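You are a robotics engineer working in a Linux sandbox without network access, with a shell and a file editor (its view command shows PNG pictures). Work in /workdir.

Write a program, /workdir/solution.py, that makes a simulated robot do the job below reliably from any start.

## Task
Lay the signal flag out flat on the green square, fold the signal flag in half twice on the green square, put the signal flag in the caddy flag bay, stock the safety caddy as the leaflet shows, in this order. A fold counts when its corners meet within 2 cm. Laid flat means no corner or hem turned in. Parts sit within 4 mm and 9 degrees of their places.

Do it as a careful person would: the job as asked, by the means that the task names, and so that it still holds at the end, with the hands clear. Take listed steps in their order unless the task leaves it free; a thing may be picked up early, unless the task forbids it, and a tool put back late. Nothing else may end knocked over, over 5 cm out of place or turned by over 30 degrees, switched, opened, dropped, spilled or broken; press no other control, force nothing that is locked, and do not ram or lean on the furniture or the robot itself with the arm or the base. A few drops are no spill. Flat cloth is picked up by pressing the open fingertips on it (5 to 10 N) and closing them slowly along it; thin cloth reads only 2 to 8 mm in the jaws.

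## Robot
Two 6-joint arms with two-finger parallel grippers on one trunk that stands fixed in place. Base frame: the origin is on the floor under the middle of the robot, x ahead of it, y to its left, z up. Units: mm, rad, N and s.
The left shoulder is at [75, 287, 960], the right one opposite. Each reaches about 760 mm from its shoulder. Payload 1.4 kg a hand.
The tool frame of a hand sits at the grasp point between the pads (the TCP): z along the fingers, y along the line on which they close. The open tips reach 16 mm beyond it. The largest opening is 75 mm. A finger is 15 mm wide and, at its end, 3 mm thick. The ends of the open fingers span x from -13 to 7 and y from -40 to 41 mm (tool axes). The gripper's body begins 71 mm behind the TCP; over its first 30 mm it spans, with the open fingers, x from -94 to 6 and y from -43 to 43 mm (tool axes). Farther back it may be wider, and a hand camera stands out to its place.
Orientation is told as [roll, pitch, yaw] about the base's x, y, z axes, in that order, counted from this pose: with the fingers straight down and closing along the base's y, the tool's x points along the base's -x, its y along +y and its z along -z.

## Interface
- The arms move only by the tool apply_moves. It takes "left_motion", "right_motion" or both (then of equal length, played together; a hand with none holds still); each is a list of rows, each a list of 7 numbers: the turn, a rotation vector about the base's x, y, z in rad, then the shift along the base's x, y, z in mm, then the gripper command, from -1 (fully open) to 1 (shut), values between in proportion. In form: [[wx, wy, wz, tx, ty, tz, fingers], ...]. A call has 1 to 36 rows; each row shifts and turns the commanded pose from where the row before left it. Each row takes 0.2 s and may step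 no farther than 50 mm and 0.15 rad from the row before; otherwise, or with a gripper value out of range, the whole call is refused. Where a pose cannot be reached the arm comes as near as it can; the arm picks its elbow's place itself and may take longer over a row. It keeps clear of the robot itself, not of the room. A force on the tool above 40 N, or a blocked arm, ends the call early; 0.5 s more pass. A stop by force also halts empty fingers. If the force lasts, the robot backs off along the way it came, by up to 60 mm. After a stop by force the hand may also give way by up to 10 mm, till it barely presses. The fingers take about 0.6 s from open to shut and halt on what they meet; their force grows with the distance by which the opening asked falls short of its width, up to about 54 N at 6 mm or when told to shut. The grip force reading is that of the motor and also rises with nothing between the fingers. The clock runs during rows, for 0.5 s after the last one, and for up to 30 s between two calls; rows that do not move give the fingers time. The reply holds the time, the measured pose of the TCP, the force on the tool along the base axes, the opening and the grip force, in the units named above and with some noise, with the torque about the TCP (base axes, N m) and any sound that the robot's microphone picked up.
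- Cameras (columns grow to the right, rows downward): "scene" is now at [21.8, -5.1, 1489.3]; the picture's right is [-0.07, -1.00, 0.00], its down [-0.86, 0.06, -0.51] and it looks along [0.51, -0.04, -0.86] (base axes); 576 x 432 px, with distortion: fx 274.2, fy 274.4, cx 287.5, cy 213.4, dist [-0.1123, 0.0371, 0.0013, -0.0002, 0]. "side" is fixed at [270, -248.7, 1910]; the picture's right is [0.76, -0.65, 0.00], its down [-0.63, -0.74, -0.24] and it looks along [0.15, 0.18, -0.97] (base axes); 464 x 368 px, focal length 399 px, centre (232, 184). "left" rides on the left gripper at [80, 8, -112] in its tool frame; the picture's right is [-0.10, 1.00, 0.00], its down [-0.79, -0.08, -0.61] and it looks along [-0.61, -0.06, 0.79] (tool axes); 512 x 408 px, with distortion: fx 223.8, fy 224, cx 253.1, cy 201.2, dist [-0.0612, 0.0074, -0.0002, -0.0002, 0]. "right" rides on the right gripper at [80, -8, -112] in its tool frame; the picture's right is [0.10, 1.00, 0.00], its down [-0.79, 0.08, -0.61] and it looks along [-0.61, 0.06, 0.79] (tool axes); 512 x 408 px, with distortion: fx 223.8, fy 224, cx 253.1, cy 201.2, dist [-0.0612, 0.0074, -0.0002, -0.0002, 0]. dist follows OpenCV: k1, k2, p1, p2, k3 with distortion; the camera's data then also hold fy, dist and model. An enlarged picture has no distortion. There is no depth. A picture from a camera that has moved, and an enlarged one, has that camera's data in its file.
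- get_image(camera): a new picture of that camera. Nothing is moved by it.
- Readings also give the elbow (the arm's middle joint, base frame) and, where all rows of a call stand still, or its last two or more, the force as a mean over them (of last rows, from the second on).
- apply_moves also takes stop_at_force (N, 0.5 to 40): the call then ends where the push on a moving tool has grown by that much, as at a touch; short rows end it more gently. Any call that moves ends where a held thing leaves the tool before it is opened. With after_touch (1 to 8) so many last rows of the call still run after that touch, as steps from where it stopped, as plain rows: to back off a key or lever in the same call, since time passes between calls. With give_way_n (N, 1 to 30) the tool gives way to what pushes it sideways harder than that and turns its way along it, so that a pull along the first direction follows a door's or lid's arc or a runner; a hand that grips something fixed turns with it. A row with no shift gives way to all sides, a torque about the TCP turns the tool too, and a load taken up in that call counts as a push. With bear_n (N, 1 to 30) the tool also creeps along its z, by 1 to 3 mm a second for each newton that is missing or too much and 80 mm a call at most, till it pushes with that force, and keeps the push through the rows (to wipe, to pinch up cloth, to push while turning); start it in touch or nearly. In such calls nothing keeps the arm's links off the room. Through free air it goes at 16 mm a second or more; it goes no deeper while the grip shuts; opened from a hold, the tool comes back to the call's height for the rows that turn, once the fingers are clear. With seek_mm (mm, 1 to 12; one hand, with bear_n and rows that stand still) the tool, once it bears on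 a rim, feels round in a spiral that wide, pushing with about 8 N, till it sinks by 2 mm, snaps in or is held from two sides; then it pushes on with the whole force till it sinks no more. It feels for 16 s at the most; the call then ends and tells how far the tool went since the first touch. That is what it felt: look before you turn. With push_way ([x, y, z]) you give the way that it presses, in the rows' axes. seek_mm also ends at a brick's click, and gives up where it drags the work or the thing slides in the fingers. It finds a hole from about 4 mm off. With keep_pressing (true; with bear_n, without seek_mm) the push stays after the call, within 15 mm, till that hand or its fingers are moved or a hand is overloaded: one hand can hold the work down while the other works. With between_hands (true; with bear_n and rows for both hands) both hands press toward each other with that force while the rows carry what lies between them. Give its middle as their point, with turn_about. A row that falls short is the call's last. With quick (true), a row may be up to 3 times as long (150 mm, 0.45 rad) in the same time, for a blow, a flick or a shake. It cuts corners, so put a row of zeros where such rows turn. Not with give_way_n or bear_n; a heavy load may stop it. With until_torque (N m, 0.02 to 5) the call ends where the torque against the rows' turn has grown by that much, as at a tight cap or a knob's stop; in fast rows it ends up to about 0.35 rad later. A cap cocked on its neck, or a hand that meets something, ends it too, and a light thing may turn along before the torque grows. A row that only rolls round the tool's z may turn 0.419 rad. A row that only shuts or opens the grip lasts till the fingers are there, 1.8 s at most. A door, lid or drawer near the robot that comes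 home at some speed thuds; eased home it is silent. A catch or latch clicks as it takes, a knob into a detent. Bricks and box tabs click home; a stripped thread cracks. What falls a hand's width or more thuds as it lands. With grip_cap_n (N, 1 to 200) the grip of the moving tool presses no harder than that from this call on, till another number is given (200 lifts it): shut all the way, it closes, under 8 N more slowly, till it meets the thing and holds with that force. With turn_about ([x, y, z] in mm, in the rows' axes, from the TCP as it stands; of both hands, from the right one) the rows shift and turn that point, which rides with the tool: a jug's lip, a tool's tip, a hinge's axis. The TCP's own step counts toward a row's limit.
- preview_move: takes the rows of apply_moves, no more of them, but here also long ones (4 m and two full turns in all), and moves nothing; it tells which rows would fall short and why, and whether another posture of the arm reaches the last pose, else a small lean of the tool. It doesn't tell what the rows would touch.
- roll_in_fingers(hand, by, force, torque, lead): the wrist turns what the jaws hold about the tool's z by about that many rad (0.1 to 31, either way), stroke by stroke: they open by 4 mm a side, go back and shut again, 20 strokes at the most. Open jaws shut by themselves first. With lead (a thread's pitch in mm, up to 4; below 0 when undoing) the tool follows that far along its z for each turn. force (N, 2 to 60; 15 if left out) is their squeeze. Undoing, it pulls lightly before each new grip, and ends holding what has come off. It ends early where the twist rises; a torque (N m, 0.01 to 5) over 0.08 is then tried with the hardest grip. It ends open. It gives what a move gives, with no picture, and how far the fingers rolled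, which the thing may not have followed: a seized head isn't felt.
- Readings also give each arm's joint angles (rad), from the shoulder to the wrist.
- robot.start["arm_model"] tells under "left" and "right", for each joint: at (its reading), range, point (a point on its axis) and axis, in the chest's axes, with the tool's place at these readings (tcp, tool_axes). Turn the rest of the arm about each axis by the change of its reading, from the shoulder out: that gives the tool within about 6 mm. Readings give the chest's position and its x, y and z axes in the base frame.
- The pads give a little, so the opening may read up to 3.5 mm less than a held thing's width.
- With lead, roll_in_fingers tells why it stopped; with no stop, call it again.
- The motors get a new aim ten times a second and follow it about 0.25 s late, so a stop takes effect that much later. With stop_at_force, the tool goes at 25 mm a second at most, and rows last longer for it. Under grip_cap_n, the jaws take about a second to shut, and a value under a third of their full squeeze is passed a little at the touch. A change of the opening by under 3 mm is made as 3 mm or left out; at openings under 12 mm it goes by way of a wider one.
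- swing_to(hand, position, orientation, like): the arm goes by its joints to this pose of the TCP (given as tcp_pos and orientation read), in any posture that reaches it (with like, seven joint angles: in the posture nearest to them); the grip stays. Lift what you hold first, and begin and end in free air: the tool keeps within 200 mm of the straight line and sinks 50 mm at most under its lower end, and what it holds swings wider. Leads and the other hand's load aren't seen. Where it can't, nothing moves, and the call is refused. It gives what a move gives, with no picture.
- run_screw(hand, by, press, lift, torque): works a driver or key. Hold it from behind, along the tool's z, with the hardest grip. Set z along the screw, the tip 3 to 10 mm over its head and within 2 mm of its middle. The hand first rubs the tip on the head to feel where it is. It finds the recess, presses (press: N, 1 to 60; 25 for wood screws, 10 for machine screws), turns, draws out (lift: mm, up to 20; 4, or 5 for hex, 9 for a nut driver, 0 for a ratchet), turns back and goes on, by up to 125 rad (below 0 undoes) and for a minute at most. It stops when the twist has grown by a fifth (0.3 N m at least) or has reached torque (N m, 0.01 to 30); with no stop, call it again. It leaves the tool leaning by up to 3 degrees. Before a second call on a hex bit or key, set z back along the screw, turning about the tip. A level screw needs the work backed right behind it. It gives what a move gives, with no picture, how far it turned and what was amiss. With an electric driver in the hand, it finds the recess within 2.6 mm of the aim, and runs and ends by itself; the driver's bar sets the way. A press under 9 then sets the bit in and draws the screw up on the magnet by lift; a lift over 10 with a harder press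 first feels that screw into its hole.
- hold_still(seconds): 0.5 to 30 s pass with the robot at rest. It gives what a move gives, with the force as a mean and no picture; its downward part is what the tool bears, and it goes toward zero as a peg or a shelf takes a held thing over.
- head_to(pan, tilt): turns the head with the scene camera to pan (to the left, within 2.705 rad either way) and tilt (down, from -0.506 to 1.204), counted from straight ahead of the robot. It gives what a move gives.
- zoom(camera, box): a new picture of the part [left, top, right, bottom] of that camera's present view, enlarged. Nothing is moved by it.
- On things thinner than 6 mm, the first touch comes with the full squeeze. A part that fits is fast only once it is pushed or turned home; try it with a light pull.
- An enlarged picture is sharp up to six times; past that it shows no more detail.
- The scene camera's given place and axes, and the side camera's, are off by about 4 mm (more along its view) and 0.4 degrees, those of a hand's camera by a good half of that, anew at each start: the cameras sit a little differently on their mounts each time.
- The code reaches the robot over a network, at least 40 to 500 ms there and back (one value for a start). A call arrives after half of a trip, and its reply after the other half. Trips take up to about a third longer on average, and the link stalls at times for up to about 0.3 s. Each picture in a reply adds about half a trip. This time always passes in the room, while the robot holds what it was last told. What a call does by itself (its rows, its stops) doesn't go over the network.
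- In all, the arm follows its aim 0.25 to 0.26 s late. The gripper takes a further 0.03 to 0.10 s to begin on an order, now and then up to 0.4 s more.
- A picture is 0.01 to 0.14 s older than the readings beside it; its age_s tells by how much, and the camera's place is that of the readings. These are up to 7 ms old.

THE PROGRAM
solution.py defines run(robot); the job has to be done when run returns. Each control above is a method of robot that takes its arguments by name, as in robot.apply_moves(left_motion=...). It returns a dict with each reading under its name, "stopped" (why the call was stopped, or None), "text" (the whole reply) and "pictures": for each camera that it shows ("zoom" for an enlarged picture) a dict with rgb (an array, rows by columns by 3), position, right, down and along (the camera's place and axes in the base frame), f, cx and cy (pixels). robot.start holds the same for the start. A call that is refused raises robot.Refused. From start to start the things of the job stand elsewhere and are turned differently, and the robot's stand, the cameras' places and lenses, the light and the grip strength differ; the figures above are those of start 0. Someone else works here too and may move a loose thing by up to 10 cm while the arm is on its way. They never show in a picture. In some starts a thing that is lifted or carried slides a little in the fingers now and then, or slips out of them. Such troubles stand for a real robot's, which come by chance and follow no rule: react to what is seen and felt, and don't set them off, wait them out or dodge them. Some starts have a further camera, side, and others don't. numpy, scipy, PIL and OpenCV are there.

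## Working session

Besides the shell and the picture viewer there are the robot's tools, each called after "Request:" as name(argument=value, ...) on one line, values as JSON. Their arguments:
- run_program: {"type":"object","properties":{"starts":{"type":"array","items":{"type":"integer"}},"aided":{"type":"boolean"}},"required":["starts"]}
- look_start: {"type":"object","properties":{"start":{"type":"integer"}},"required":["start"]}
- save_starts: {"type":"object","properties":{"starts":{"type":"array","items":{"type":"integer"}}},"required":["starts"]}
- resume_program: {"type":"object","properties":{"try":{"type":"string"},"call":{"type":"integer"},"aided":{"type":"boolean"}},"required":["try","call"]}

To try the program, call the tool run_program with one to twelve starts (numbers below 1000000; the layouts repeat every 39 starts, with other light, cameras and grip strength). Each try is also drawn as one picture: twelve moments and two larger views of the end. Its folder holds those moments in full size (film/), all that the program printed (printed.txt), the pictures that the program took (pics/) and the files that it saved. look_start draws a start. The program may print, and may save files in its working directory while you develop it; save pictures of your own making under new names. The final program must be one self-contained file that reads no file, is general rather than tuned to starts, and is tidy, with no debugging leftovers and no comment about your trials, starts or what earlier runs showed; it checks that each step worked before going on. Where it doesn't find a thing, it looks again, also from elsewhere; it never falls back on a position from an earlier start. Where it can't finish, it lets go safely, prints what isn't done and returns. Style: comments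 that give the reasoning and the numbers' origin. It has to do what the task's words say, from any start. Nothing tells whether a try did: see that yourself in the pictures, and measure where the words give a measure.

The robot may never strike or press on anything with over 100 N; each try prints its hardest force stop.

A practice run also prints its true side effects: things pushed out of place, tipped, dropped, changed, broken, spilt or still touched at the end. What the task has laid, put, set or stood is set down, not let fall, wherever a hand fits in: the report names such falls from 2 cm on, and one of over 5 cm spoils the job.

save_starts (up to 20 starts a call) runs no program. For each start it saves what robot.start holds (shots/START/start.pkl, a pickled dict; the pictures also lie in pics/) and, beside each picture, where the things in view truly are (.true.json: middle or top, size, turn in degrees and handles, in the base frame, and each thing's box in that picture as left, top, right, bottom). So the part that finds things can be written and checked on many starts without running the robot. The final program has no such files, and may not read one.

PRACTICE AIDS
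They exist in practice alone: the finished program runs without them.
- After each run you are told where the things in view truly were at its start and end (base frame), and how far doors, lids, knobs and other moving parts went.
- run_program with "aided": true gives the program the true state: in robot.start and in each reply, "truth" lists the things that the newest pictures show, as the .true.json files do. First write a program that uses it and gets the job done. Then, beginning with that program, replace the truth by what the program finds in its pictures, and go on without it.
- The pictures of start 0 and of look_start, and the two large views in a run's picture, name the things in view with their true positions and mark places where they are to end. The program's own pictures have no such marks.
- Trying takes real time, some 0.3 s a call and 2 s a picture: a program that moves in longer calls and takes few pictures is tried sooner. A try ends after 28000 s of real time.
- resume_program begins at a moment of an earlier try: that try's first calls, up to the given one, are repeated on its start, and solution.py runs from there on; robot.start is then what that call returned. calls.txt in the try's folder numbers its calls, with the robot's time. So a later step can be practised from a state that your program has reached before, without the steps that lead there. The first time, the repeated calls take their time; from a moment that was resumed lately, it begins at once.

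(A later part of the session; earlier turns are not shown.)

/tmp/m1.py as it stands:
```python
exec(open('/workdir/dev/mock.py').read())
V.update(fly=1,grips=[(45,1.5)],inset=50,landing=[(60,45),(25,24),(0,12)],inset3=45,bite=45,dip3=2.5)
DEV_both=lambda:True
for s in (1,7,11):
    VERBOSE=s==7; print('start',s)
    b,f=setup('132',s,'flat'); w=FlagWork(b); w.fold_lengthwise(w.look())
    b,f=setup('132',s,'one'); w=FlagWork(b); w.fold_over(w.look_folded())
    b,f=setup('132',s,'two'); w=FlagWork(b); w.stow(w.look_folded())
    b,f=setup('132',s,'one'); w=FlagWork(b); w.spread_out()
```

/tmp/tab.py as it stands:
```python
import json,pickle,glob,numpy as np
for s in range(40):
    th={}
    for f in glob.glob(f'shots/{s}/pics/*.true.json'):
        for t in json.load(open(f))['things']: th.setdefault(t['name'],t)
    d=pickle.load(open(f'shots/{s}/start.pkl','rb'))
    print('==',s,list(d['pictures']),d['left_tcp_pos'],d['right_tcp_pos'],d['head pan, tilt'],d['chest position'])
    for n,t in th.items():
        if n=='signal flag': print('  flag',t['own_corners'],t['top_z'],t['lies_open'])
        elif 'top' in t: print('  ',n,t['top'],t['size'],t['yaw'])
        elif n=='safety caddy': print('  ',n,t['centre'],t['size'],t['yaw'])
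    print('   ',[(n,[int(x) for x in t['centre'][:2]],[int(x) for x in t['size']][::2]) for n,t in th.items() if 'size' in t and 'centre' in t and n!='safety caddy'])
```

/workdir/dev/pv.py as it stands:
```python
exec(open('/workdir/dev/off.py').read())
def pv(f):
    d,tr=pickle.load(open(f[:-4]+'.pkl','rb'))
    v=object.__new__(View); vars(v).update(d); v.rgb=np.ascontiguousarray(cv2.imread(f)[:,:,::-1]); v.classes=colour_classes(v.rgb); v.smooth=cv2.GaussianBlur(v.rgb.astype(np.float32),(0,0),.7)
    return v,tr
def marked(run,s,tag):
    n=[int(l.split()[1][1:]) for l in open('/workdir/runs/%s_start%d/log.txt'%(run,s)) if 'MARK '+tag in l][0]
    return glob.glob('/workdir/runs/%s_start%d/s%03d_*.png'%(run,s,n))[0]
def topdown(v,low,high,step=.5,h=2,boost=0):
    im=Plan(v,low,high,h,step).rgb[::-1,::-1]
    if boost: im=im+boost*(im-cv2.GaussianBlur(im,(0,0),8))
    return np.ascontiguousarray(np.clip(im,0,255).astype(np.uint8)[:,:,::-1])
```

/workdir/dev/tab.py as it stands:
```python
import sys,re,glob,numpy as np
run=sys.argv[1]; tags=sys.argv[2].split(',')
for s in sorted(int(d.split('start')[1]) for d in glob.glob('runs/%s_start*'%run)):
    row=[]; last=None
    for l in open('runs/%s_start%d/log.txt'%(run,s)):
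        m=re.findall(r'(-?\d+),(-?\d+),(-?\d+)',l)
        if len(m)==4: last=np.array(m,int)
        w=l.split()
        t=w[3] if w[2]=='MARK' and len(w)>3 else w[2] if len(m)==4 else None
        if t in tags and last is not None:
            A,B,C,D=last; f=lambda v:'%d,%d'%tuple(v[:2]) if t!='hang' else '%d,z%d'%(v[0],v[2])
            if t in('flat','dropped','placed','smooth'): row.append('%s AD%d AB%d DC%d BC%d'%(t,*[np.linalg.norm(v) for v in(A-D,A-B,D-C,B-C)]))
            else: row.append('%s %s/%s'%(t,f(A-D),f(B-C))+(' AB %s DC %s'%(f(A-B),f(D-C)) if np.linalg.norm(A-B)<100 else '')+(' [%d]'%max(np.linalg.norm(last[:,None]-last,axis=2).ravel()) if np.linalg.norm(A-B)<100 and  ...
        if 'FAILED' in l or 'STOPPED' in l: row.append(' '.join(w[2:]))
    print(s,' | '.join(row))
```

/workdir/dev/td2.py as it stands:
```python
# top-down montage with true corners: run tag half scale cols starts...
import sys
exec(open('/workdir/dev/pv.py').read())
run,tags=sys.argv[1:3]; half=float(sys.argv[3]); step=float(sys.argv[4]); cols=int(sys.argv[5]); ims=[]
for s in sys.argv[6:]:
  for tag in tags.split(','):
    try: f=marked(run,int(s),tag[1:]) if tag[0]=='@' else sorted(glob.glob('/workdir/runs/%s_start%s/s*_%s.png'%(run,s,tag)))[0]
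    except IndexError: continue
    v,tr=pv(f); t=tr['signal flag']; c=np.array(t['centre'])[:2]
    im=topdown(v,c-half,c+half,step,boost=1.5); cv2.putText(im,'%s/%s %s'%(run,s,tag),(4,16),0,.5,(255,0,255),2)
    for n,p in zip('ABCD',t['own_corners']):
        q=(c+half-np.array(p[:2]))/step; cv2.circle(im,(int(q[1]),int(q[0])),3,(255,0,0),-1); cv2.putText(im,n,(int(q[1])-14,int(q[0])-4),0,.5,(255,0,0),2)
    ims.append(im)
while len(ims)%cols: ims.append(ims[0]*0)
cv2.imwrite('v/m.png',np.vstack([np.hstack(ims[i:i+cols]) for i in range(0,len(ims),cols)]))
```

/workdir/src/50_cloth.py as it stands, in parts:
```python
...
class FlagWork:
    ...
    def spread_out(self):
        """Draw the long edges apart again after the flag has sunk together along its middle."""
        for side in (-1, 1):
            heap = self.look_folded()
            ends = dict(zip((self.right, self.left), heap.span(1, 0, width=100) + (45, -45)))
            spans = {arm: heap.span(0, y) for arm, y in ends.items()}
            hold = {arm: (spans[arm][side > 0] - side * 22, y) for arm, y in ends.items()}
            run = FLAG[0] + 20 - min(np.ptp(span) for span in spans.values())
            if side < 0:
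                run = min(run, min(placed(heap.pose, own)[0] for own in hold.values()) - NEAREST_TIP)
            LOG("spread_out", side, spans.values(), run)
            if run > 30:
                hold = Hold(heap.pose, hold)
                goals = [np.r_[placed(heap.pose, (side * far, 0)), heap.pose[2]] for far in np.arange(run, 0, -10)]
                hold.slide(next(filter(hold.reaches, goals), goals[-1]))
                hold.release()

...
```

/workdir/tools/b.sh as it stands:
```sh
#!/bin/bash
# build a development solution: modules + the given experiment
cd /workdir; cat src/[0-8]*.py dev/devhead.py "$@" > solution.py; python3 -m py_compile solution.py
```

```bash
cd /workdir && sed -i 's/spans\[arm\]\[side > 0\]/spans[arm][max(side, 0)]/' src/50_cloth.py && tools/b.sh dev/e134.py && python3 /tmp/m1.py 2>&1 | cut -c1-150 | awk '!(/TIGHT/ && ++n>12)' | grep -v "glided\|spacing" | head -110
```

```text
start 1
start 7
SPREAD [479.  66.  -1.] reach [372, 374, 376, 376, 376] flat err [-0.1 -1.4  0.5] | 339,261,1 322,-113,0 626,-122,0 629,254,0 top 14 open 0.99
spots [482.05 238.51] [ 475.85 -101.43]
   left 30 [482. 239. 800.] tilt 0 gap 44 {}
   right 26 [ 476. -101.  800.] tilt 0 gap 44 {}
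   left 4 [482. 239. 760.] tilt 0 gap 44 {}
   right 4 [ 476. -101.  760.] tilt 0 gap 44 {}
   left 4 [482. 239. 750.] tilt 0 gap 44 {}
   right 4 [ 476. -102.  750.] tilt 0 gap 44 {}
   left 4 [482. 239. 738.] tilt 0 gap 44 {}
   right 4 [ 476. -102.  738.] tilt 0 gap 44 {}
   left 4 [482. 239. 738.] tilt 0 gap 44 {'bear_n': 7}
   right 4 [ 476. -102.  738.] tilt 0 gap 44 {'bear_n': 7}
down [ 0.04  0.02 -2.04] [0. 0. 0.] [ 0.   -0.12 -2.  ] [0. 0. 0.]
   left 8 [482. 239. 738.] tilt 0 gap 19 {'bear_n': 7}
   right 8 [ 476. -102.  738.] tilt 0 gap 19 {'bear_n': 7}
   left 1 [482. 239. 738.] tilt 0 gap 0 {}
   right 1 [ 476. -102.  738.] tilt 0 gap 0 {}
   left 6 [482. 238. 760.] tilt 0 gap 0 {}
   right 6 [ 476. -101.  760.] tilt 0 gap 0 {}
pinched 2.0 2.0
   pinched 339,261,1 322,-113,0 626,-122,0 629,254,0 top 14 open 0.99 Bw 374 Cw 375
   left 23 [567. 237. 892.] tilt 22 gap 0 {}
   right 23 [ 560. -103.  892.] tilt 22 gap 0 {}
carried [566.61 237.22 892.  ] 2.0 [ 560.4  -102.73  892.  ] 2.0
   up 339,261,1 322,-113,0 626,-122,0 629,254,0 top 14 open 0.99 Bw 374 Cw 375
   left 36 [337. 241. 755.] tilt 32 gap 0 {}
   right 36 [330. -99. 755.] tilt 32 gap 0 {}
   left 1 [332. 241. 750.] tilt 32 gap 0 {}
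   right 1 [325. -99. 750.] tilt 32 gap 0 {}
carried [331.64 240.81 750.  ] 2.0 [325.43 -99.13 750.  ] 2.0
   laid 339,261,1 322,-113,0 626,-122,0 629,254,0 top 14 open 0.99 Bw 374 Cw 375
   left 5 [332. 241. 755.] tilt 32 gap 22 {}
   right 5 [325. -99. 755.] tilt 32 gap 22 {}
   left 7 [311. 240. 816.] tilt 32 gap 22 {}
   right 7 [305. -98. 815.] tilt 32 gap 22 {}
FOLDED [456.  69.   1.] [132. 372.] 511,264,0 527,-110,0 515,-118,1 505,257,9 top 13 open 0.45 {'AD': 13, 'BC': 14, 'AB': 374, 'DC': 375, 'AC': 382, '
   left 17 [467. 242. 800.] tilt 24 gap 59 {}
   left 4 [467. 242. 775.] tilt 24 gap 59 {}
   left 4 [467. 242. 765.] tilt 24 gap 59 {}
   left 4 [467. 242. 752.] tilt 24 gap 59 {}
   left 4 [467. 242. 740.] tilt 24 gap 59 {}
   left 4 [467. 242. 740.] tilt 24 gap 59 {'bear_n': 8}
   left 12 [467. 222. 740.] tilt 24 gap 19 {'bear_n': 8}
   left 1 [467. 215. 740.] tilt 24 gap 0 {}
   left 6 [467. 215. 762.] tilt 24 gap 0 {}
took 2.0 [-0.38  3.66 21.97]
   left 11 [469. 151. 802.] tilt 24 gap 0 {}
carried [468.82 150.94 802.  ] 2.0
   lifted 511,264,0 527,-110,0 515,-118,1 505,257,9 top 13 open 0.45 Bw -256 Cw -252
   right 23 [ 456. -326.  926.] tilt 23 gap 75 {}
goal [478.74 -70.09] inset -41.30872568143423
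   left 14 [477.  40. 810.] tilt 24 gap 0 {}
carried [476.5   39.88 810.  ] 2.0
   over 511,264,0 527,-110,0 515,-118,1 505,257,9 top 13 open 0.45 Bw -256 Cw -252
   left 22 [479. -70. 752.] tilt 24 gap 0 {}
carried [478.74 -70.09 752.  ] 2.0
   landed 511,264,0 527,-110,0 515,-118,1 505,257,9 top 13 open 0.45 Bw -256 Cw -252
   left 6 [479. -70. 758.] tilt 24 gap 26 {}
   opened 511,264,0 527,-110,0 515,-118,1 505,257,9 top 13 open 0.45 Bw -256 Cw -252
   left 10 [478. -70. 828.] tilt 24 gap 26 {}
FOLDED [400. -31.  -1.] [133. 155.] 461,53,0 459,36,1 459,36,0 459,33,3 top 41 open 0.19 {'AD': 20, 'BC': 1, 'AB': 17, 'DC': 4, 'AC': 17, 'BD': 4}
   right 22 [421. -96. 800.] tilt 2 gap 59 {}
   right 3 [421. -96. 775.] tilt 2 gap 59 {}
   right 4 [421. -96. 765.] tilt 2 gap 59 {}
   right 4 [421. -96. 752.] tilt 2 gap 59 {}
   right 4 [421. -96. 740.] tilt 2 gap 59 {}
   right 4 [421. -96. 740.] tilt 2 gap 59 {'bear_n': 8}
   right 12 [421. -76. 740.] tilt 2 gap 19 {'bear_n': 8}
   right 1 [421. -69. 740.] tilt 3 gap 0 {}
   right 6 [421. -68. 762.] tilt 3 gap 0 {}
took 2.0 [-0.35 -3.48 21.67]
   nose 461,53,0 459,36,1 459,36,0 459,33,3 top 41 open 0.19 Bw 0 Cw 0
   right 36 [ 460. -300.  783.] tilt 0 gap 0 {}
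   right 7 [ 460. -346.  760.] tilt 0 gap 0 {}
carried [ 460.3  -346.37  760.  ] 2.0
   inbay 461,53,0 459,36,1 459,36,0 459,33,3 top 41 open 0.19 Bw 0 Cw 0
   right 5 [ 460. -346.  760.] tilt 0 gap 22 {}
   right 8 [ 460. -346.  830.] tilt 0 gap 22 {}
FOLDED [456.  69.   1.] [132. 372.] 511,264,0 527,-110,0 515,-118,1 505,257,9 top 13 open 0.45 {'AD': 13, 'BC': 14, 'AB': 374, 'DC': 375, 'AC': 382, '
spread_out -1 dict_values([array([-67.65,  65.4 ]), array([-67.97,  65.02])]) 147.60365843777413
   right 21 [414. -74. 800.] tilt 0 gap 0 {}
   left 20 [408. 210. 800.] tilt 0 gap 0 {}
   left 4 [408. 210. 760.] tilt 0 gap 0 {}
   right 4 [414. -74. 760.] tilt 0 gap 0 {}
   left 4 [408. 210. 750.] tilt 0 gap 0 {}
   right 4 [414. -74. 750.] tilt 0 gap 0 {}
   left 4 [408. 210. 738.] tilt 0 gap 0 {}
   right 4 [414. -74. 738.] tilt 0 gap 0 {}
   left 4 [408. 210. 738.] tilt 0 gap 0 {'bear_n': 4.0}
   right 4 [414. -74. 738.] tilt 0 gap 0 {'bear_n': 4.0}
down [ 0.01 -0.12 -2.  ] [0. 0. 0.] [ 0.04  0.02 -2.05] [0. 0. 0.]
   left 11 [370. 210. 738.] tilt 0 gap 0 {'bear_n': 4.0}
   right 11 [376. -74. 738.] tilt 0 gap 0 {'bear_n': 4.0}
   left 11 [332. 209. 738.] tilt 0 gap 0 {'bear_n': 4.0}
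   right 11 [338. -75. 738.] tilt 0 gap 0 {'bear_n': 4.0}
   left 11 [294. 208. 738.] tilt 0 gap 0 {'bear_n': 4.0}
   right 11 [300. -76. 738.] tilt 0 gap 0 {'bear_n': 4.0}
   left 10 [260. 208. 738.] tilt 0 gap 0 {'bear_n': 4.0}
   right 10 [266. -77. 738.] tilt 0 gap 0 {'bear_n': 4.0}
   left 6 [260. 207. 760.] tilt 0 gap 0 {}
   right 6 [266. -76. 760.] tilt 0 gap 0 {}
   left 21 [111. 627. 965.] tilt 14 gap 0 {}
   right 26 [ 111. -627.  965.] tilt 14 gap 0 {}
FOLDED [456.  69.   1.] [132. 372.] 511,264,0 527,-110,0 515,-118,1 505,257,9 top 13 open 0.45 {'AD': 13, 'BC': 14, 'AB': 374, 'DC': 375, 'AC': 382, '
spread_out 1 dict_values([array([-67.65,  65.4 ]), array([-67.97,  65.02])]) 192.013187880698
   right 23 [503. -72. 800.] tilt 8 gap 0 {}
   left 18 [497. 212. 800.] tilt 0 gap 0 {}
   left 4 [497. 212. 760.] tilt 0 gap 0 {}
```

Request:
run_program(starts=[1,2,3,4,5,6,7,8,10,11,12,16], aided=true)

```text
start 1: the program ran to its end; ended at 520 s after 252 calls; force stops 0; side effects: none; picture: runs/134_start1/film.png
truly, at the start (base frame, mm): signal flag middle [489.0, 249.0, 743.0], its own corners [[344.0, 408.0, 740.0], [324.0, 111.0, 740.0], [559.0, 306.0, 741.0], [649.0, 409.0, 740.0]], 73% lying open; green square top [435.0, 265.0, 740.0], turned -90.0 degrees; caddy flag bay top [387.0, -85.0, 744.0], turned -90.0 degrees; signal horn middle [485.0, -509.0, 804.0], turned 178.0 degrees; flashlight middle [275.0, -406.0, 797.0], turned 103.0 degrees; spare plug tube middle [461.0, -387.0, 790.0], turned 80.0 degrees; shear pin tube middle [460.0, -247.0, 775.0], turned -164.0 degrees; large bung middle [327.0, -320.0, 782.0], turned -122.0 degrees; medium bung middle [579.0, -302.0, 776.0], turned 136.0 degrees; small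 bung middle [466.0, -294.0, 770.0], turned 91.0 degrees; patch tub middle [374.0, -451.0, 778.0], turned 118.0 degrees; safety caddy middle [450.0, -85.0, 760.0], turned -90.0 degrees
truly, at the end (base frame, mm): signal flag middle [388.0, -81.0, 758.0], its own corners [[439.0, -147.0, 782.0], [389.0, -51.0, 760.0], [420.0, -143.0, 744.0], [439.0, -139.0, 746.0]], 18% lying open; green square top [435.0, 265.0, 740.0], turned -90.0 degrees; caddy flag bay top [387.0, -85.0, 744.0], turned -90.0 degrees; signal horn middle [485.0, -509.0, 804.0], turned 178.0 degrees; flashlight middle [275.0, -406.0, 797.0], turned 103.0 degrees; spare plug tube middle [461.0, -387.0, 790.0], turned 80.0 degrees; shear pin tube middle [460.0, -247.0, 775.0], turned -164.0 degrees; large bung middle [327.0, -320.0, 782.0], turned -122.0 degrees; medium bung middle [579.0, -302.0, 776.0], turned 136.0 degrees; small bung middle [466.0, -294.0, 770.0], turned 91.0 degrees; patch tub middle [374.0, -451.0, 778.0], turned 118.0 degrees

start 2: the program ran to its end; ended at 528 s after 231 calls; force stops 0; side effects: none; picture: runs/134_start2/film.png
truly, at the start (base frame, mm): signal flag middle [428.0, 57.0, 743.0], its own corners [[264.0, 194.0, 740.0], [284.0, -101.0, 740.0], [491.0, 122.0, 741.0], [566.0, 237.0, 740.0]], 74% lying open; green square top [385.0, 65.0, 740.0], turned -90.0 degrees; caddy flag bay top [337.0, -285.0, 744.0], turned -90.0 degrees; signal horn middle [250.0, -458.0, 804.0], turned -14.0 degrees; flashlight middle [541.0, -605.0, 797.0], turned -105.0 degrees; spare plug tube middle [340.0, -595.0, 790.0], turned -40.0 degrees; shear pin tube middle [330.0, -531.0, 775.0], turned -87.0 degrees; large bung middle [409.0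, -502.0, 782.0], turned 150.0 degrees; medium bung middle [264.0, -550.0, 776.0], turned -42.0 degrees; small bung middle [307.0, -648.0, 770.0], turned -138.0 degrees; patch tub middle [590.0, -459.0, 778.0], turned -33.0 degrees; safety caddy middle [400.0, -285.0, 760.0], turned -90.0 degrees
truly, at the end (base frame, mm): signal flag middle [343.0, -282.0, 751.0], its own corners [[397.0, -332.0, 761.0], [416.0, -225.0, 744.0], [372.0, -363.0, 744.0], [390.0, -371.0, 765.0]], 23% lying open; green square top [385.0, 65.0, 740.0], turned -90.0 degrees; caddy flag bay top [337.0, -285.0, 744.0], turned -90.0 degrees; signal horn middle [250.0, -458.0, 804.0], turned -14.0 degrees; flashlight middle [541.0, -605.0, 797.0], turned -105.0 degrees; spare plug tube middle [340.0, -595.0, 790.0], turned -40.0 degrees; shear pin tube middle [330.0, -531.0, 775.0], turned -87.0 degrees; large bung middle [409.0, -502.0, 782.0], turned 150.0 degrees; medium bung middle [264.0, -550.0, 776.0], turned -42.0 degrees; small bung middle [307.0, -648.0, 770.0], turned -138.0 degrees; patch tub middle [590.0, -459.0, 778.0], turned -33.0 degrees

start 3: the program ran to its end; ended at 490 s after 213 calls; force stops 0; side effects: none; picture: runs/134_start3/film.png
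truly, at the start (base frame, mm): signal flag middle [406.0, 226.0, 743.0], its own corners [[251.0, 374.0, 740.0], [252.0, 78.0, 740.0], [474.0, 287.0, 741.0], [555.0, 397.0, 740.0]], 74% lying open; green square top [385.0, 165.0, 740.0], turned -90.0 degrees; caddy flag bay top [337.0, -185.0, 744.0], turned -90.0 degrees; signal horn middle [493.0, -414.0, 804.0], turned 88.0 degrees; flashlight middle [448.0, -586.0, 797.0], turned -145.0 degrees; spare plug tube middle [548.0, -353.0, 790.0], turned 94.0 degrees; shear pin tube middle [284.0, -476.0, 775.0], turned -75.0 degrees; large bung middle [541.0, -500.0, 782.0], turned 78.0 degrees; medium bung middle [476.0, -497.0, 776.0], turned 87.0 degrees; small bung middle [401.0, -454.0, 770.0], turned -171.0 degrees; patch tub middle [411.0, -380.0, 778.0], turned 134.0 degrees; safety caddy middle [400.0, -185.0, 760.0], turned -90.0 degrees
truly, at the end (base frame, mm): signal flag middle [348.0, -169.0, 752.0], its own corners [[404.0, -242.0, 763.0], [431.0, -86.0, 744.0], [383.0, -274.0, 746.0], [399.0, -255.0, 760.0]], 24% lying open; green square top [385.0, 165.0, 740.0], turned -90.0 degrees; caddy flag bay top [337.0, -185.0, 744.0], turned -90.0 degrees; signal horn middle [493.0, -414.0, 804.0], turned 88.0 degrees; flashlight middle [448.0, -586.0, 797.0], turned -145.0 degrees; spare plug tube middle [548.0, -353.0, 790.0], turned 94.0 degrees; shear pin tube middle [284.0, -476.0, 775.0], turned -75.0 degrees; large bung middle [541.0, -500.0, 782.0], turned 78.0 degrees; medium bung middle [476.0, -497.0, 776.0], turned 87.0 degrees; small bung middle [401.0, -454.0, 770.0], turned -171.0 degrees; patch tub middle [411.0, -380.0, 778.0], turned 134.0 degrees

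start 4: the program ran to its end; ended at 601 s after 275 calls; force stops 0; side effects: none; picture: runs/134_start4/film.png
truly, at the start (base frame, mm): signal flag middle [405.0, 248.0, 743.0], its own corners [[246.0, 393.0, 740.0], [254.0, 97.0, 740.0], [471.0, 311.0, 741.0], [550.0, 422.0, 740.0]], 74% lying open; green square top [385.0, 215.0, 740.0], turned -90.0 degrees; caddy flag bay top [337.0, -135.0, 744.0], turned -90.0 degrees; signal horn middle [478.0, -419.0, 804.0], turned -173.0 degrees; flashlight middle [479.0, -318.0, 797.0], turned -49.0 degrees; spare plug tube middle [236.0, -500.0, 790.0], turned 112.0 degrees; shear pin tube middle [384.0, -419.0, 775.0], turned 0.0 degrees; large bung middle [574.0, -480.0, 782.0], turned -177.0 degrees; medium bung middle [289.0, -308.0, 776.0], turned 157.0 degrees; small bung middle [307.0, -451.0, 770.0], turned -119.0 degrees; patch tub middle [355.0, -307.0, 778.0], turned 51.0 degrees; safety caddy middle [400.0, -135.0, 760.0], turned -90.0 degrees
truly, at the end (base frame, mm): signal flag middle [336.0, -127.0, 752.0], its own corners [[388.0, -212.0, 755.0], [414.0, -68.0, 744.0], [395.0, -224.0, 769.0], [389.0, -211.0, 752.0]], 24% lying open; green square top [385.0, 215.0, 740.0], turned -90.0 degrees; caddy flag bay top [337.0, -135.0, 744.0], turned -90.0 degrees; signal horn middle [478.0, -419.0, 804.0], turned -173.0 degrees; flashlight middle [479.0, -318.0, 797.0], turned -49.0 degrees; spare plug tube middle [236.0, -500.0, 790.0], turned 112.0 degrees; shear pin tube middle [384.0, -419.0, 775.0], turned 0.0 degrees; large bung middle [574.0, -480.0, 782.0], turned -177.0 degrees; medium bung middle [289.0, -308.0, 776.0], turned 157.0 degrees; small bung middle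 [307.0, -451.0, 770.0], turned -119.0 degrees; patch tub middle [355.0, -307.0, 778.0], turned 51.0 degrees

start 5: the program ran to its end; ended at 499 s after 220 calls; force stops 0; side effects: none; picture: runs/134_start5/film.png
truly, at the start (base frame, mm): signal flag middle [524.0, 188.0, 743.0], its own corners [[407.0, 367.0, 740.0], [340.0, 80.0, 740.0], [604.0, 232.0, 741.0], [708.0, 321.0, 740.0]], 74% lying open; green square top [485.0, 165.0, 740.0], turned -90.0 degrees; caddy flag bay top [437.0, -185.0, 744.0], turned -90.0 degrees; signal horn middle [344.0, -497.0, 804.0], turned -89.0 degrees; flashlight middle [675.0, -384.0, 797.0], turned -139.0 degrees; spare plug tube middle [553.0, -406.0, 790.0], turned -67.0 degrees; shear pin tube middle [603.0, -505.0, 775.0], turned 167.0 degrees; large bung middle [472.0, -405.0, 782.0], turned -118.0 degrees; medium bung middle [529.0, -502.0, 776.0], turned 10.0 degrees; small bung middle [347.0, -372.0, 770.0], turned 57.0 degrees; patch tub middle [699.0, -532.0, 778.0], turned 63.0 degrees; safety caddy middle [500.0, -185.0, 760.0], turned -90.0 degrees
truly, at the end (base frame, mm): signal flag middle [447.0, -179.0, 749.0], its own corners [[500.0, -222.0, 768.0], [487.0, -276.0, 744.0], [493.0, -279.0, 750.0], [503.0, -243.0, 764.0]], 24% lying open; green square top [485.0, 165.0, 740.0], turned -90.0 degrees; caddy flag bay top [437.0, -185.0, 744.0], turned -90.0 degrees; signal horn middle [344.0, -497.0, 804.0], turned -89.0 degrees; flashlight middle [675.0, -384.0, 797.0], turned -139.0 degrees; spare plug tube middle [553.0, -406.0, 790.0], turned -67.0 degrees; shear pin tube middle [603.0, -505.0, 775.0], turned 167.0 degrees; large bung middle [472.0, -405.0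, 782.0], turned -118.0 degrees; medium bung middle [529.0, -502.0, 776.0], turned 10.0 degrees; small bung middle [347.0, -372.0, 770.0], turned 57.0 degrees; patch tub middle [699.0, -532.0, 778.0], turned 63.0 degrees

start 6: the program ran to its end; ended at 482 s after 232 calls; force stops 0; side effects: none; picture: runs/134_start6/film.png
truly, at the start (base frame, mm): signal flag middle [449.0, 106.0, 743.0], its own corners [[302.0, 263.0, 740.0], [287.0, -33.0, 740.0], [520.0, 163.0, 741.0], [607.0, 268.0, 740.0]], 74% lying open; green square top [435.0, 115.0, 740.0], turned -90.0 degrees; caddy flag bay top [387.0, -235.0, 744.0], turned -90.0 degrees; signal horn middle [546.0, -601.0, 804.0], turned 3.0 degrees; flashlight middle [245.0, -379.0, 797.0], turned -29.0 degrees; spare plug tube middle [536.0, -460.0, 790.0], turned -33.0 degrees; shear pin tube middle [303.0, -458.0, 775.0], turned -100.0 degrees; large bung middle [566.0, -530.0, 782.0], turned 43.0 degrees; medium bung middle [330.0, -405.0, 776.0], turned -78.0 degrees; small bung middle [456.0, -439.0, 770.0], turned 122.0 degrees; patch tub middle [369.0, -501.0, 778.0], turned 18.0 degrees; safety caddy middle [450.0, -235.0, 760.0], turned -90.0 degrees
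truly, at the end (base frame, mm): signal flag middle [397.0, -227.0, 756.0], its own corners [[432.0, -247.0, 773.0], [404.0, -120.0, 781.0], [417.0, -327.0, 744.0], [422.0, -292.0, 780.0]], 22% lying open; green square top [435.0, 115.0, 740.0], turned -90.0 degrees; caddy flag bay top [387.0, -235.0, 744.0], turned -90.0 degrees; signal horn middle [546.0, -601.0, 804.0], turned 3.0 degrees; flashlight middle [245.0, -379.0, 797.0], turned -29.0 degrees; spare plug tube middle [536.0, -460.0, 790.0], turned -33.0 degrees; shear pin tube middle [303.0, -458.0, 775.0], turned -100.0 degrees; large bung middle [566.0, -530.0, 782.0], turned 43.0 degrees; medium bung middle [330.0, -405.0, 776.0], turned -78.0 degrees; small bung middle [456.0, -439.0, 770.0], turned 122.0 degrees; patch tub middle [369.0, -501.0, 778.0], turned 18.0 degrees

start 7: the program ran to its end; ended at 501 s after 221 calls; force stops 0; side effects: none; picture: runs/134_start7/film.png
truly, at the start (base frame, mm): signal flag middle [488.0, 92.0, 743.0], its own corners [[359.0, 263.0, 740.0], [312.0, -29.0, 740.0], [565.0, 141.0, 741.0], [663.0, 236.0, 740.0]], 73% lying open; green square top [485.0, 65.0, 740.0], turned -90.0 degrees; caddy flag bay top [437.0, -285.0, 744.0], turned -90.0 degrees; signal horn middle [487.0, -545.0, 804.0], turned 176.0 degrees; flashlight middle [694.0, -443.0, 797.0], turned -169.0 degrees; spare plug tube middle [342.0, -532.0, 790.0], turned 60.0 degrees; shear pin tube middle [525.0, -719.0, 775.0], turned 115.0 degrees; large bung middle [433.0, -471.0, 782.0], turned -46.0 degrees; medium bung middle [572.0, -475.0, 776.0], turned -57.0 degrees; small bung middle [466.0, -609.0, 770.0], turned 148.0 degrees; patch tub middle [586.0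, -557.0, 778.0], turned 58.0 degrees
truly, at the end (base frame, mm): signal flag middle [445.0, -296.0, 751.0], its own corners [[492.0, -309.0, 780.0], [480.0, -374.0, 744.0], [480.0, -377.0, 754.0], [491.0, -377.0, 779.0]], 21% lying open; green square top [485.0, 65.0, 740.0], turned -90.0 degrees; caddy flag bay top [437.0, -285.0, 744.0], turned -90.0 degrees; signal horn middle [487.0, -545.0, 804.0], turned 176.0 degrees; flashlight middle [694.0, -443.0, 797.0], turned -169.0 degrees; spare plug tube middle [342.0, -532.0, 790.0], turned 60.0 degrees; shear pin tube middle [525.0, -719.0, 775.0], turned 115.0 degrees; large bung middle [433.0, -471.0, 782.0], turned -46.0 degrees; medium bung middle [572.0, -475.0, 776.0], turned -57.0 degrees; small bung middle [466.0, -609.0, 770.0], turned 148.0 degrees; patch tub middle [586.0, -557.0, 778.0], turned 58.0 degrees

start 8: the program ran to its end; ended at 559 s after 261 calls; force stops 0; side effects: none; picture: runs/134_start8/film.png
truly, at the start (base frame, mm): signal flag middle [432.0, 244.0, 743.0], its own corners [[259.0, 370.0, 740.0], [298.0, 78.0, 740.0], [492.0, 313.0, 741.0], [557.0, 432.0, 740.0]], 74% lying open; green square top [435.0, 265.0, 740.0], turned -90.0 degrees; caddy flag bay top [387.0, -85.0, 744.0], turned -90.0 degrees; signal horn middle [760.0, -279.0, 804.0], turned 140.0 degrees; flashlight middle [442.0, -398.0, 797.0], turned 173.0 degrees; spare plug tube middle [348.0, -430.0, 790.0], turned -127.0 degrees; shear pin tube middle [545.0, -348.0, 775.0], turned 41.0 degrees; large bung middle [366.0, -329.0, 782.0], turned 138.0 degrees; medium bung middle [458.0, -341.0, 776.0], turned -82.0 degrees; small bung middle [294.0, -288.0, 770.0], turned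 55.0 degrees; patch tub middle [295.0, -370.0, 778.0], turned 179.0 degrees; safety caddy middle [450.0, -85.0, 760.0], turned -90.0 degrees
truly, at the end (base frame, mm): signal flag middle [391.0, 17.0, 760.0], its own corners [[423.0, 147.0, 752.0], [420.0, 17.0, 751.0], [443.0, -141.0, 759.0], [439.0, 106.0, 767.0]], 27% lying open; green square top [435.0, 265.0, 740.0], turned -90.0 degrees; caddy flag bay top [387.0, -85.0, 744.0], turned -90.0 degrees; signal horn middle [760.0, -279.0, 804.0], turned 140.0 degrees; flashlight middle [442.0, -398.0, 797.0], turned 173.0 degrees; spare plug tube middle [348.0, -430.0, 790.0], turned -127.0 degrees; shear pin tube middle [545.0, -348.0, 775.0], turned 41.0 degrees; large bung middle [366.0, -329.0, 782.0], turned 138.0 degrees; medium bung middle [458.0, -341.0, 776.0], turned -82.0 degrees; small bung middle [294.0, -288.0, 770.0], turned 55.0 degrees; patch tub middle [295.0, -370.0, 778.0], turned 179.0 degrees

start 10: the program ran to its end; ended at 521 s after 230 calls; force stops 0; side effects: none; picture: runs/134_start10/film.png
truly, at the start (base frame, mm): signal flag middle [473.0, 227.0, 743.0], its own corners [[319.0, 375.0, 740.0], [318.0, 80.0, 740.0], [541.0, 288.0, 741.0], [624.0, 396.0, 740.0]], 73% lying open; green square top [435.0, 165.0, 740.0], turned -90.0 degrees; caddy flag bay top [387.0, -185.0, 744.0], turned -90.0 degrees; signal horn middle [525.0, -440.0, 804.0], turned 0.0 degrees; flashlight middle [356.0, -448.0, 797.0], turned 126.0 degrees; spare plug tube middle [431.0, -448.0, 790.0], turned 119.0 degrees; shear pin tube middle [318.0, -338.0, 775.0], turned -179.0 degrees; large bung middle [446.0, -568.0, 782.0], turned -8.0 degrees; medium bung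 middle [274.0, -394.0, 776.0], turned -152.0 degrees; small bung middle [475.0, -355.0, 770.0], turned -168.0 degrees; patch tub middle [551.0, -362.0, 778.0], turned 156.0 degrees; safety caddy middle [450.0, -185.0, 760.0], turned -90.0 degrees
truly, at the end (base frame, mm): signal flag middle [394.0, -177.0, 754.0], its own corners [[447.0, -262.0, 775.0], [420.0, -85.0, 744.0], [406.0, -238.0, 744.0], [435.0, -274.0, 762.0]], 24% lying open; green square top [435.0, 165.0, 740.0], turned -90.0 degrees; caddy flag bay top [387.0, -185.0, 744.0], turned -90.0 degrees; signal horn middle [525.0, -440.0, 804.0], turned 0.0 degrees; flashlight middle [356.0, -448.0, 797.0], turned 126.0 degrees; spare plug tube middle [431.0, -448.0, 790.0], turned 119.0 degrees; shear pin tube middle [318.0, -338.0, 775.0], turned -179.0 degrees; large bung middle [446.0, -568.0, 782.0], turned -8.0 degrees; medium bung middle [274.0, -394.0, 776.0], turned -152.0 degrees; small bung middle [475.0, -355.0, 770.0], turned -168.0 degrees; patch tub middle [551.0, -362.0, 778.0], turned 156.0 degrees

start 11: the program ran to its end; ended at 466 s after 219 calls; force stops 0; side effects: none; picture: runs/134_start11/film.png
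truly, at the start (base frame, mm): signal flag middle [449.0, 167.0, 743.0], its own corners [[329.0, 345.0, 740.0], [266.0, 57.0, 740.0], [529.0, 211.0, 741.0], [631.0, 302.0, 740.0]], 74% lying open; green square top [385.0, 165.0, 740.0], turned -90.0 degrees; caddy flag bay top [337.0, -185.0, 744.0], turned -90.0 degrees; signal horn middle [652.0, -438.0, 804.0], turned -76.0 degrees; flashlight middle [303.0, -545.0, 797.0], turned 157.0 degrees; spare plug tube middle [480.0, -347.0, 790.0], turned -63.0 degrees; shear pin tube middle [485.0, -452.0, 775.0], turned 175.0 degrees; large bung middle [409.0, -369.0, 782.0], turned -14.0 degrees; medium bung middle [535.0, -413.0, 776.0], turned -122.0 degrees; small bung middle [323.0, -487.0, 770.0], turned 9.0 degrees; patch tub middle [228.0, -357.0, 778.0], turned -52.0 degrees; safety caddy middle [400.0, -185.0, 760.0], turned -90.0 degrees
truly, at the end (base frame, mm): signal flag middle [346.0, -194.0, 751.0], its own corners [[391.0, -234.0, 761.0], [384.0, -271.0, 744.0], [379.0, -266.0, 744.0], [399.0, -259.0, 776.0]], 20% lying open; green square top [385.0, 165.0, 740.0], turned -90.0 degrees; caddy flag bay top [337.0, -185.0, 744.0], turned -90.0 degrees; signal horn middle [652.0, -438.0, 804.0], turned -76.0 degrees; flashlight middle [303.0, -545.0, 797.0], turned 157.0 degrees; spare plug tube middle [480.0, -347.0, 790.0], turned -63.0 degrees; shear pin tube middle [485.0, -452.0, 775.0], turned 175.0 degrees; large bung middle [409.0, -369.0, 782.0], turned -14.0 degrees; medium bung middle [535.0, -413.0, 776.0], turned -122.0 degrees; small bung middle [323.0, -487.0, 770.0], turned 9.0 degrees; patch tub middle [228.0, -357.0, 778.0], turned -52.0 degrees

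start 12: the program ran to its end; ended at 507 s after 210 calls; force stops 0; side effects: none; picture: runs/134_start12/film.png
truly, at the start (base frame, mm): signal flag middle [430.0, 161.0, 743.0], its own corners [[312.0, 340.0, 740.0], [247.0, 52.0, 740.0], [510.0, 206.0, 741.0], [614.0, 294.0, 740.0]], 74% lying open; green square top [385.0, 165.0, 740.0], turned -90.0 degrees; caddy flag bay top [337.0, -185.0, 744.0], turned -90.0 degrees; signal horn middle [384.0, -355.0, 804.0], turned -143.0 degrees; flashlight middle [603.0, -537.0, 797.0], turned 177.0 degrees; spare plug tube middle [625.0, -451.0, 790.0], turned 79.0 degrees; shear pin tube middle [335.0, -537.0, 775.0], turned 13.0 degrees; large bung middle [423.0, -540.0, 782.0], turned 168.0 degrees; medium bung middle [485.0, -370.0, 776.0], turned -87.0 degrees; small bung middle [234.0, -423.0, 770.0], turned -111.0 degrees; patch tub middle [332.0, -465.0, 778.0], turned -130.0 degrees; safety caddy middle [400.0, -185.0, 760.0], turned -90.0 degrees
truly, at the end (base frame, mm): signal flag middle [366.0, -113.0, 756.0], its own corners [[394.0, -186.0, 758.0], [435.0, -48.0, 740.0], [424.0, -68.0, 740.0], [391.0, -279.0, 761.0]], 35% lying open; green square top [385.0, 165.0, 740.0], turned -90.0 degrees; caddy flag bay top [337.0, -185.0, 744.0], turned -90.0 degrees; signal horn middle [384.0, -355.0, 804.0], turned -143.0 degrees; flashlight middle [603.0, -537.0, 797.0], turned 177.0 degrees; spare plug tube middle [625.0, -451.0, 790.0], turned 79.0 degrees; shear pin tube middle [335.0, -537.0, 775.0], turned 13.0 degrees; large bung middle [423.0, -540.0, 782.0], turned 168.0 degrees; medium bung middle [485.0, -370.0, 776.0], turned -87.0 degrees; small bung middle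 [234.0, -423.0, 770.0], turned -111.0 degrees; patch tub middle [332.0, -465.0, 778.0], turned -130.0 degrees

start 16: the program ran to its end; ended at 582 s after 266 calls; force stops 0; side effects: none; picture: runs/134_start16/film.png
truly, at the start (base frame, mm): signal flag middle [581.0, 240.0, 743.0], its own corners [[383.0, 321.0, 740.0], [491.0, 47.0, 740.0], [621.0, 322.0, 741.0], [658.0, 453.0, 740.0]], 74% lying open; green square top [535.0, 215.0, 740.0], turned -90.0 degrees; caddy flag bay top [487.0, -135.0, 744.0], turned -90.0 degrees; signal horn middle [667.0, -409.0, 804.0], turned -78.0 degrees; flashlight middle [495.0, -475.0, 797.0], turned -24.0 degrees; spare plug tube middle [556.0, -306.0, 790.0], turned 98.0 degrees; shear pin tube middle [406.0, -545.0, 775.0], turned -81.0 degrees; large bung middle [378.0, -322.0, 782.0], turned 68.0 degrees; medium bung middle [483.0, -350.0, 776.0], turned 81.0 degrees; small bung middle [439.0, -292.0, 770.0], turned 175.0 degrees; patch tub middle [599.0, -413.0, 778.0], turned 54.0 degrees
truly, at the end (base frame, mm): signal flag middle [476.0, -121.0, 751.0], its own corners [[547.0, -208.0, 744.0], [545.0, -69.0, 744.0], [498.0, -224.0, 744.0], [541.0, -195.0, 747.0]], 23% lying open; green square top [535.0, 215.0, 740.0], turned -90.0 degrees; caddy flag bay top [487.0, -135.0, 744.0], turned -90.0 degrees; signal horn middle [667.0, -409.0, 804.0], turned -78.0 degrees; flashlight middle [495.0, -475.0, 797.0], turned -24.0 degrees; spare plug tube middle [556.0, -306.0, 790.0], turned 98.0 degrees; shear pin tube middle [406.0, -545.0, 775.0], turned -81.0 degrees; large bung middle [378.0, -322.0, 782.0], turned 68.0 degrees; medium bung middle [483.0, -350.0, 776.0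], turned 81.0 degrees; small bung middle [439.0, -292.0, 770.0], turned 175.0 degrees; patch tub middle [599.0, -413.0, 778.0], turned 54.0 degrees
```

```bash
cd /workdir; python3 dev/tab.py 134 one,lifted,landed,two,BAY | cut -c1-330; for s in 1 2 3 4 5 6 7 8 10 11 12 16; do echo -n "$s: "; grep -E "grips|took|both|pinched [0-9.]* [0-9.]*$" runs/134_start$s/log.txt | sed "s/^ *[0-9]* #[0-9]* //;s/'dip3.*//;s/'fly': 1, //;s/'landing.*inset3/i3/" | tr '\n' '|' | cut -c1-260; echo; done; python3 dev/td2.py 134 @two 150 0.72 4 1 2 3 4 5 6 7 8 10 11 12 16
```

```text
1 one 7,5/-2,3 | lifted 5,43/-2,4 | lifted -20,29/-2,5 | lifted -8,16/-2,6 | landed -8,17/4,15 | two -5,17/4,15 AB -12,65 DC -3,63 [94] | BAY 0,-8/-31,92
2 one -17,9/0,10 | lifted -21,22/-1,10 | lifted -14,9/-1,10 | landed -11,6/2,14 AB 6,47 DC 19,55 [70] | two -5,35/2,14 AB 9,30 DC 16,9 [49] | BAY 7,39/43,138
3 one 0,6/-4,1 | lifted 2,-1/-4,2 | landed 3,-1/-2,6 AB 3,56 DC -2,63 [64] | two 4,11/-2,6 AB 3,35 DC -3,30 [45] | BAY 5,13/47,188
4 one 3,11/-8,0 | lifted -1,6/-7,0 | landed -1,7/-5,6 AB -5,45 DC -9,44 [63] | two -5,-6/-5,5 AB -11,14 DC -11,25 [27] | BAY -1,-1/19,156
5 one -7,6/-7,1 | lifted 0,-7/-6,2 | landed -3,-5/-5,3 AB -6,75 DC -8,83 [84] | two -3,18/-6,3 AB 0,54 DC -3,39 [61] | BAY -3,21/-6,3 AB 13,53 DC 10,35 [59]
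6 one 5,9/0,5 | lifted -15,25/1,5 | lifted 9,10/1,7 | landed -5,14/4,10 AB -16,89 DC -7,85 [100] | two 5,24/5,10 AB -11,87 DC -11,73 [99] | BAY 10,45/-14,207
7 one 2,-5/-12,-4 | lifted -4,6/-12,-3 | landed -11,11/-11,0 AB -13,69 DC -13,58 [82] | two -8,83/-12,0 AB -16,69 DC -20,-14 [86] | BAY 1,68/0,3 AB 12,65 DC 11,0 [75]
8 one 13,6/-4,0 | lifted 13,18/-3,0 | lifted 3,30/-3,1 | lifted -8,31/-3,2 | landed -14,31/-3,2 | two -14,31/-3,2 | BAY -16,41/-24,158
10 one 2,3/0,2 | lifted -3,20/0,2 | landed -3,0/1,3 AB -7,28 DC -3,31 [43] | two -3,2/1,3 AB -7,19 DC -3,20 [31] | BAY 12,12/15,153
11 one -1,8/-3,3 | lifted -9,1/-2,5 | landed -11,2/-2,5 AB -18,64 DC -9,67 [72] | two -12,30/-2,5 AB -17,39 DC -7,14 [52] | BAY -8,25/5,-5 AB 7,37 DC 20,7 [41]
12 one 1,2/-7,-1 | lifted -2,1/-5,1 | landed -4,17/-2,6 | two -7,90/-2,6 AB -20,94 DC -15,10 [104] | BAY 3,93/11,20
16 one 12,16/11,7 | lifted 7,1/11,6 | landed 7,0/15,12 AB -5,34 DC 3,46 [56] | two 9,-8/15,12 AB 6,16 DC 12,36 [37] | BAY 7,-13/46,155
1: {'grips': [(32, 1.5), (45, 1.5), (55, 2)], 'inset': 66, i3': 45, 'bite': 36, |pinched 1.7 1.7|took 1.7 [ 0.77  6.54 13.99]|both False|took 2.0 [ 1.71  5.82 15.2 ]|both False|took 2.0 [ 0.75  4.53 14.36]|both True|took 1.7 [ 2.63 -4.68 11.92]|

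2: {'grips': [(45, 0), (32, 3), (55, 2)], 'inset': 66, i3': 66, 'bite': 45, |pinched 1.6 1.9|took 1.9 [-0.63  8.68 16.11]|both False|took 1.9 [ 0.91  6.26 15.13]|both True|took 2.2 [-1.36 -1.81 21.12]|

3: {'grips': [(45, 1.5), (45, 3), (55, 2)], 'inset': 42, i3': 45, 'bite': 45, |pinched 1.9 1.6|took 2.3 [ 0.24  6.3  18.27]|both True|took 1.8 [-3.07 -2.49 11.89]|

4: {'grips': [(32, 1.5), (45, 1.5), (55, 2)], 'inset': 42, i3': 66, 'bite': 36, |pinched 1.6 0.0|took 2.0 [-0.26  5.7  15.98]|both True|took 1.6 [-0.95 -4.85 12.12]|

5: {'grips': [(45, 0), (32, 3), (55, 2)], 'inset': 42, i3': 45, 'bite': 36, |pinched 1.5 1.9|took 2.3 [-0.55  6.05 17.88]|both True|took 1.9 [-2.04 -4.14 10.39]|

6: {'grips': [(45, 1.5), (45, 3), (55, 2)], 'inset': 66, i3': 66, 'bite': 45, |pinched 1.5 1.5|took 1.9 [ 0.41  4.3  17.19]|both False|took 2.3 [ 0.42  5.54 16.13]|both True|took 1.9 [-2.08 -2.49 10.28]|

7: {'grips': [(32, 1.5), (45, 1.5), (55, 2)], 'inset': 66, i3': 45, 'bite': 45, |pinched 1.7 1.7|took 1.9 [-0.41  2.24 18.22]|both True|took 1.9 [-1.94 -2.01 14.92]|

8: {'grips': [(45, 0), (32, 3), (55, 2)], 'inset': 66, i3': 66, 'bite': 36, |pinched 2.0 1.6|took 2.3 [-0.1   6.68 13.  ]|both False|took 2.0 [-0.63  6.77 11.23]|both False|took 2.0 [ 1.32  4.72 12.55]|both False|took 1.6 [ 3.01 -5.9  15.74]|

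10: {'grips': [(32, 1.5), (45, 1.5), (55, 2)], 'inset': 42, i3': 66, 'bite': 45, |pinched 1.7 1.7|took 1.5 [ 0.22  4.18 17.02]|both True|took 2.0 [-1.01 -3.38 15.76]|

11: {'grips': [(45, 0), (32, 3), (55, 2)], 'inset': 42, i3': 45, 'bite': 45, |pinched 1.8 1.8|took 2.2 [-0.55  5.99 14.82]|both True|took 2.2 [-1.29 -5.07 13.76]|

12: {'grips': [(45, 1.5), (45, 3), (55, 2)], 'inset': 66, i3': 66, 'bite': 36, |pinched 1.7 1.8|took 1.9 [-0.21  5.02 14.72]|both True|took 0.7 [-1.66 -4.04  8.62]|

16: {'grips': [(32, 1.5), (45, 1.5), (55, 2)], 'inset': 42, i3': 66, 'bite': 36, |pinched 1.6 1.6|took 1.2 [ 0.2   3.59 13.79]|both True|took 1.6 [ 1.41 -6.43 11.94]|
```

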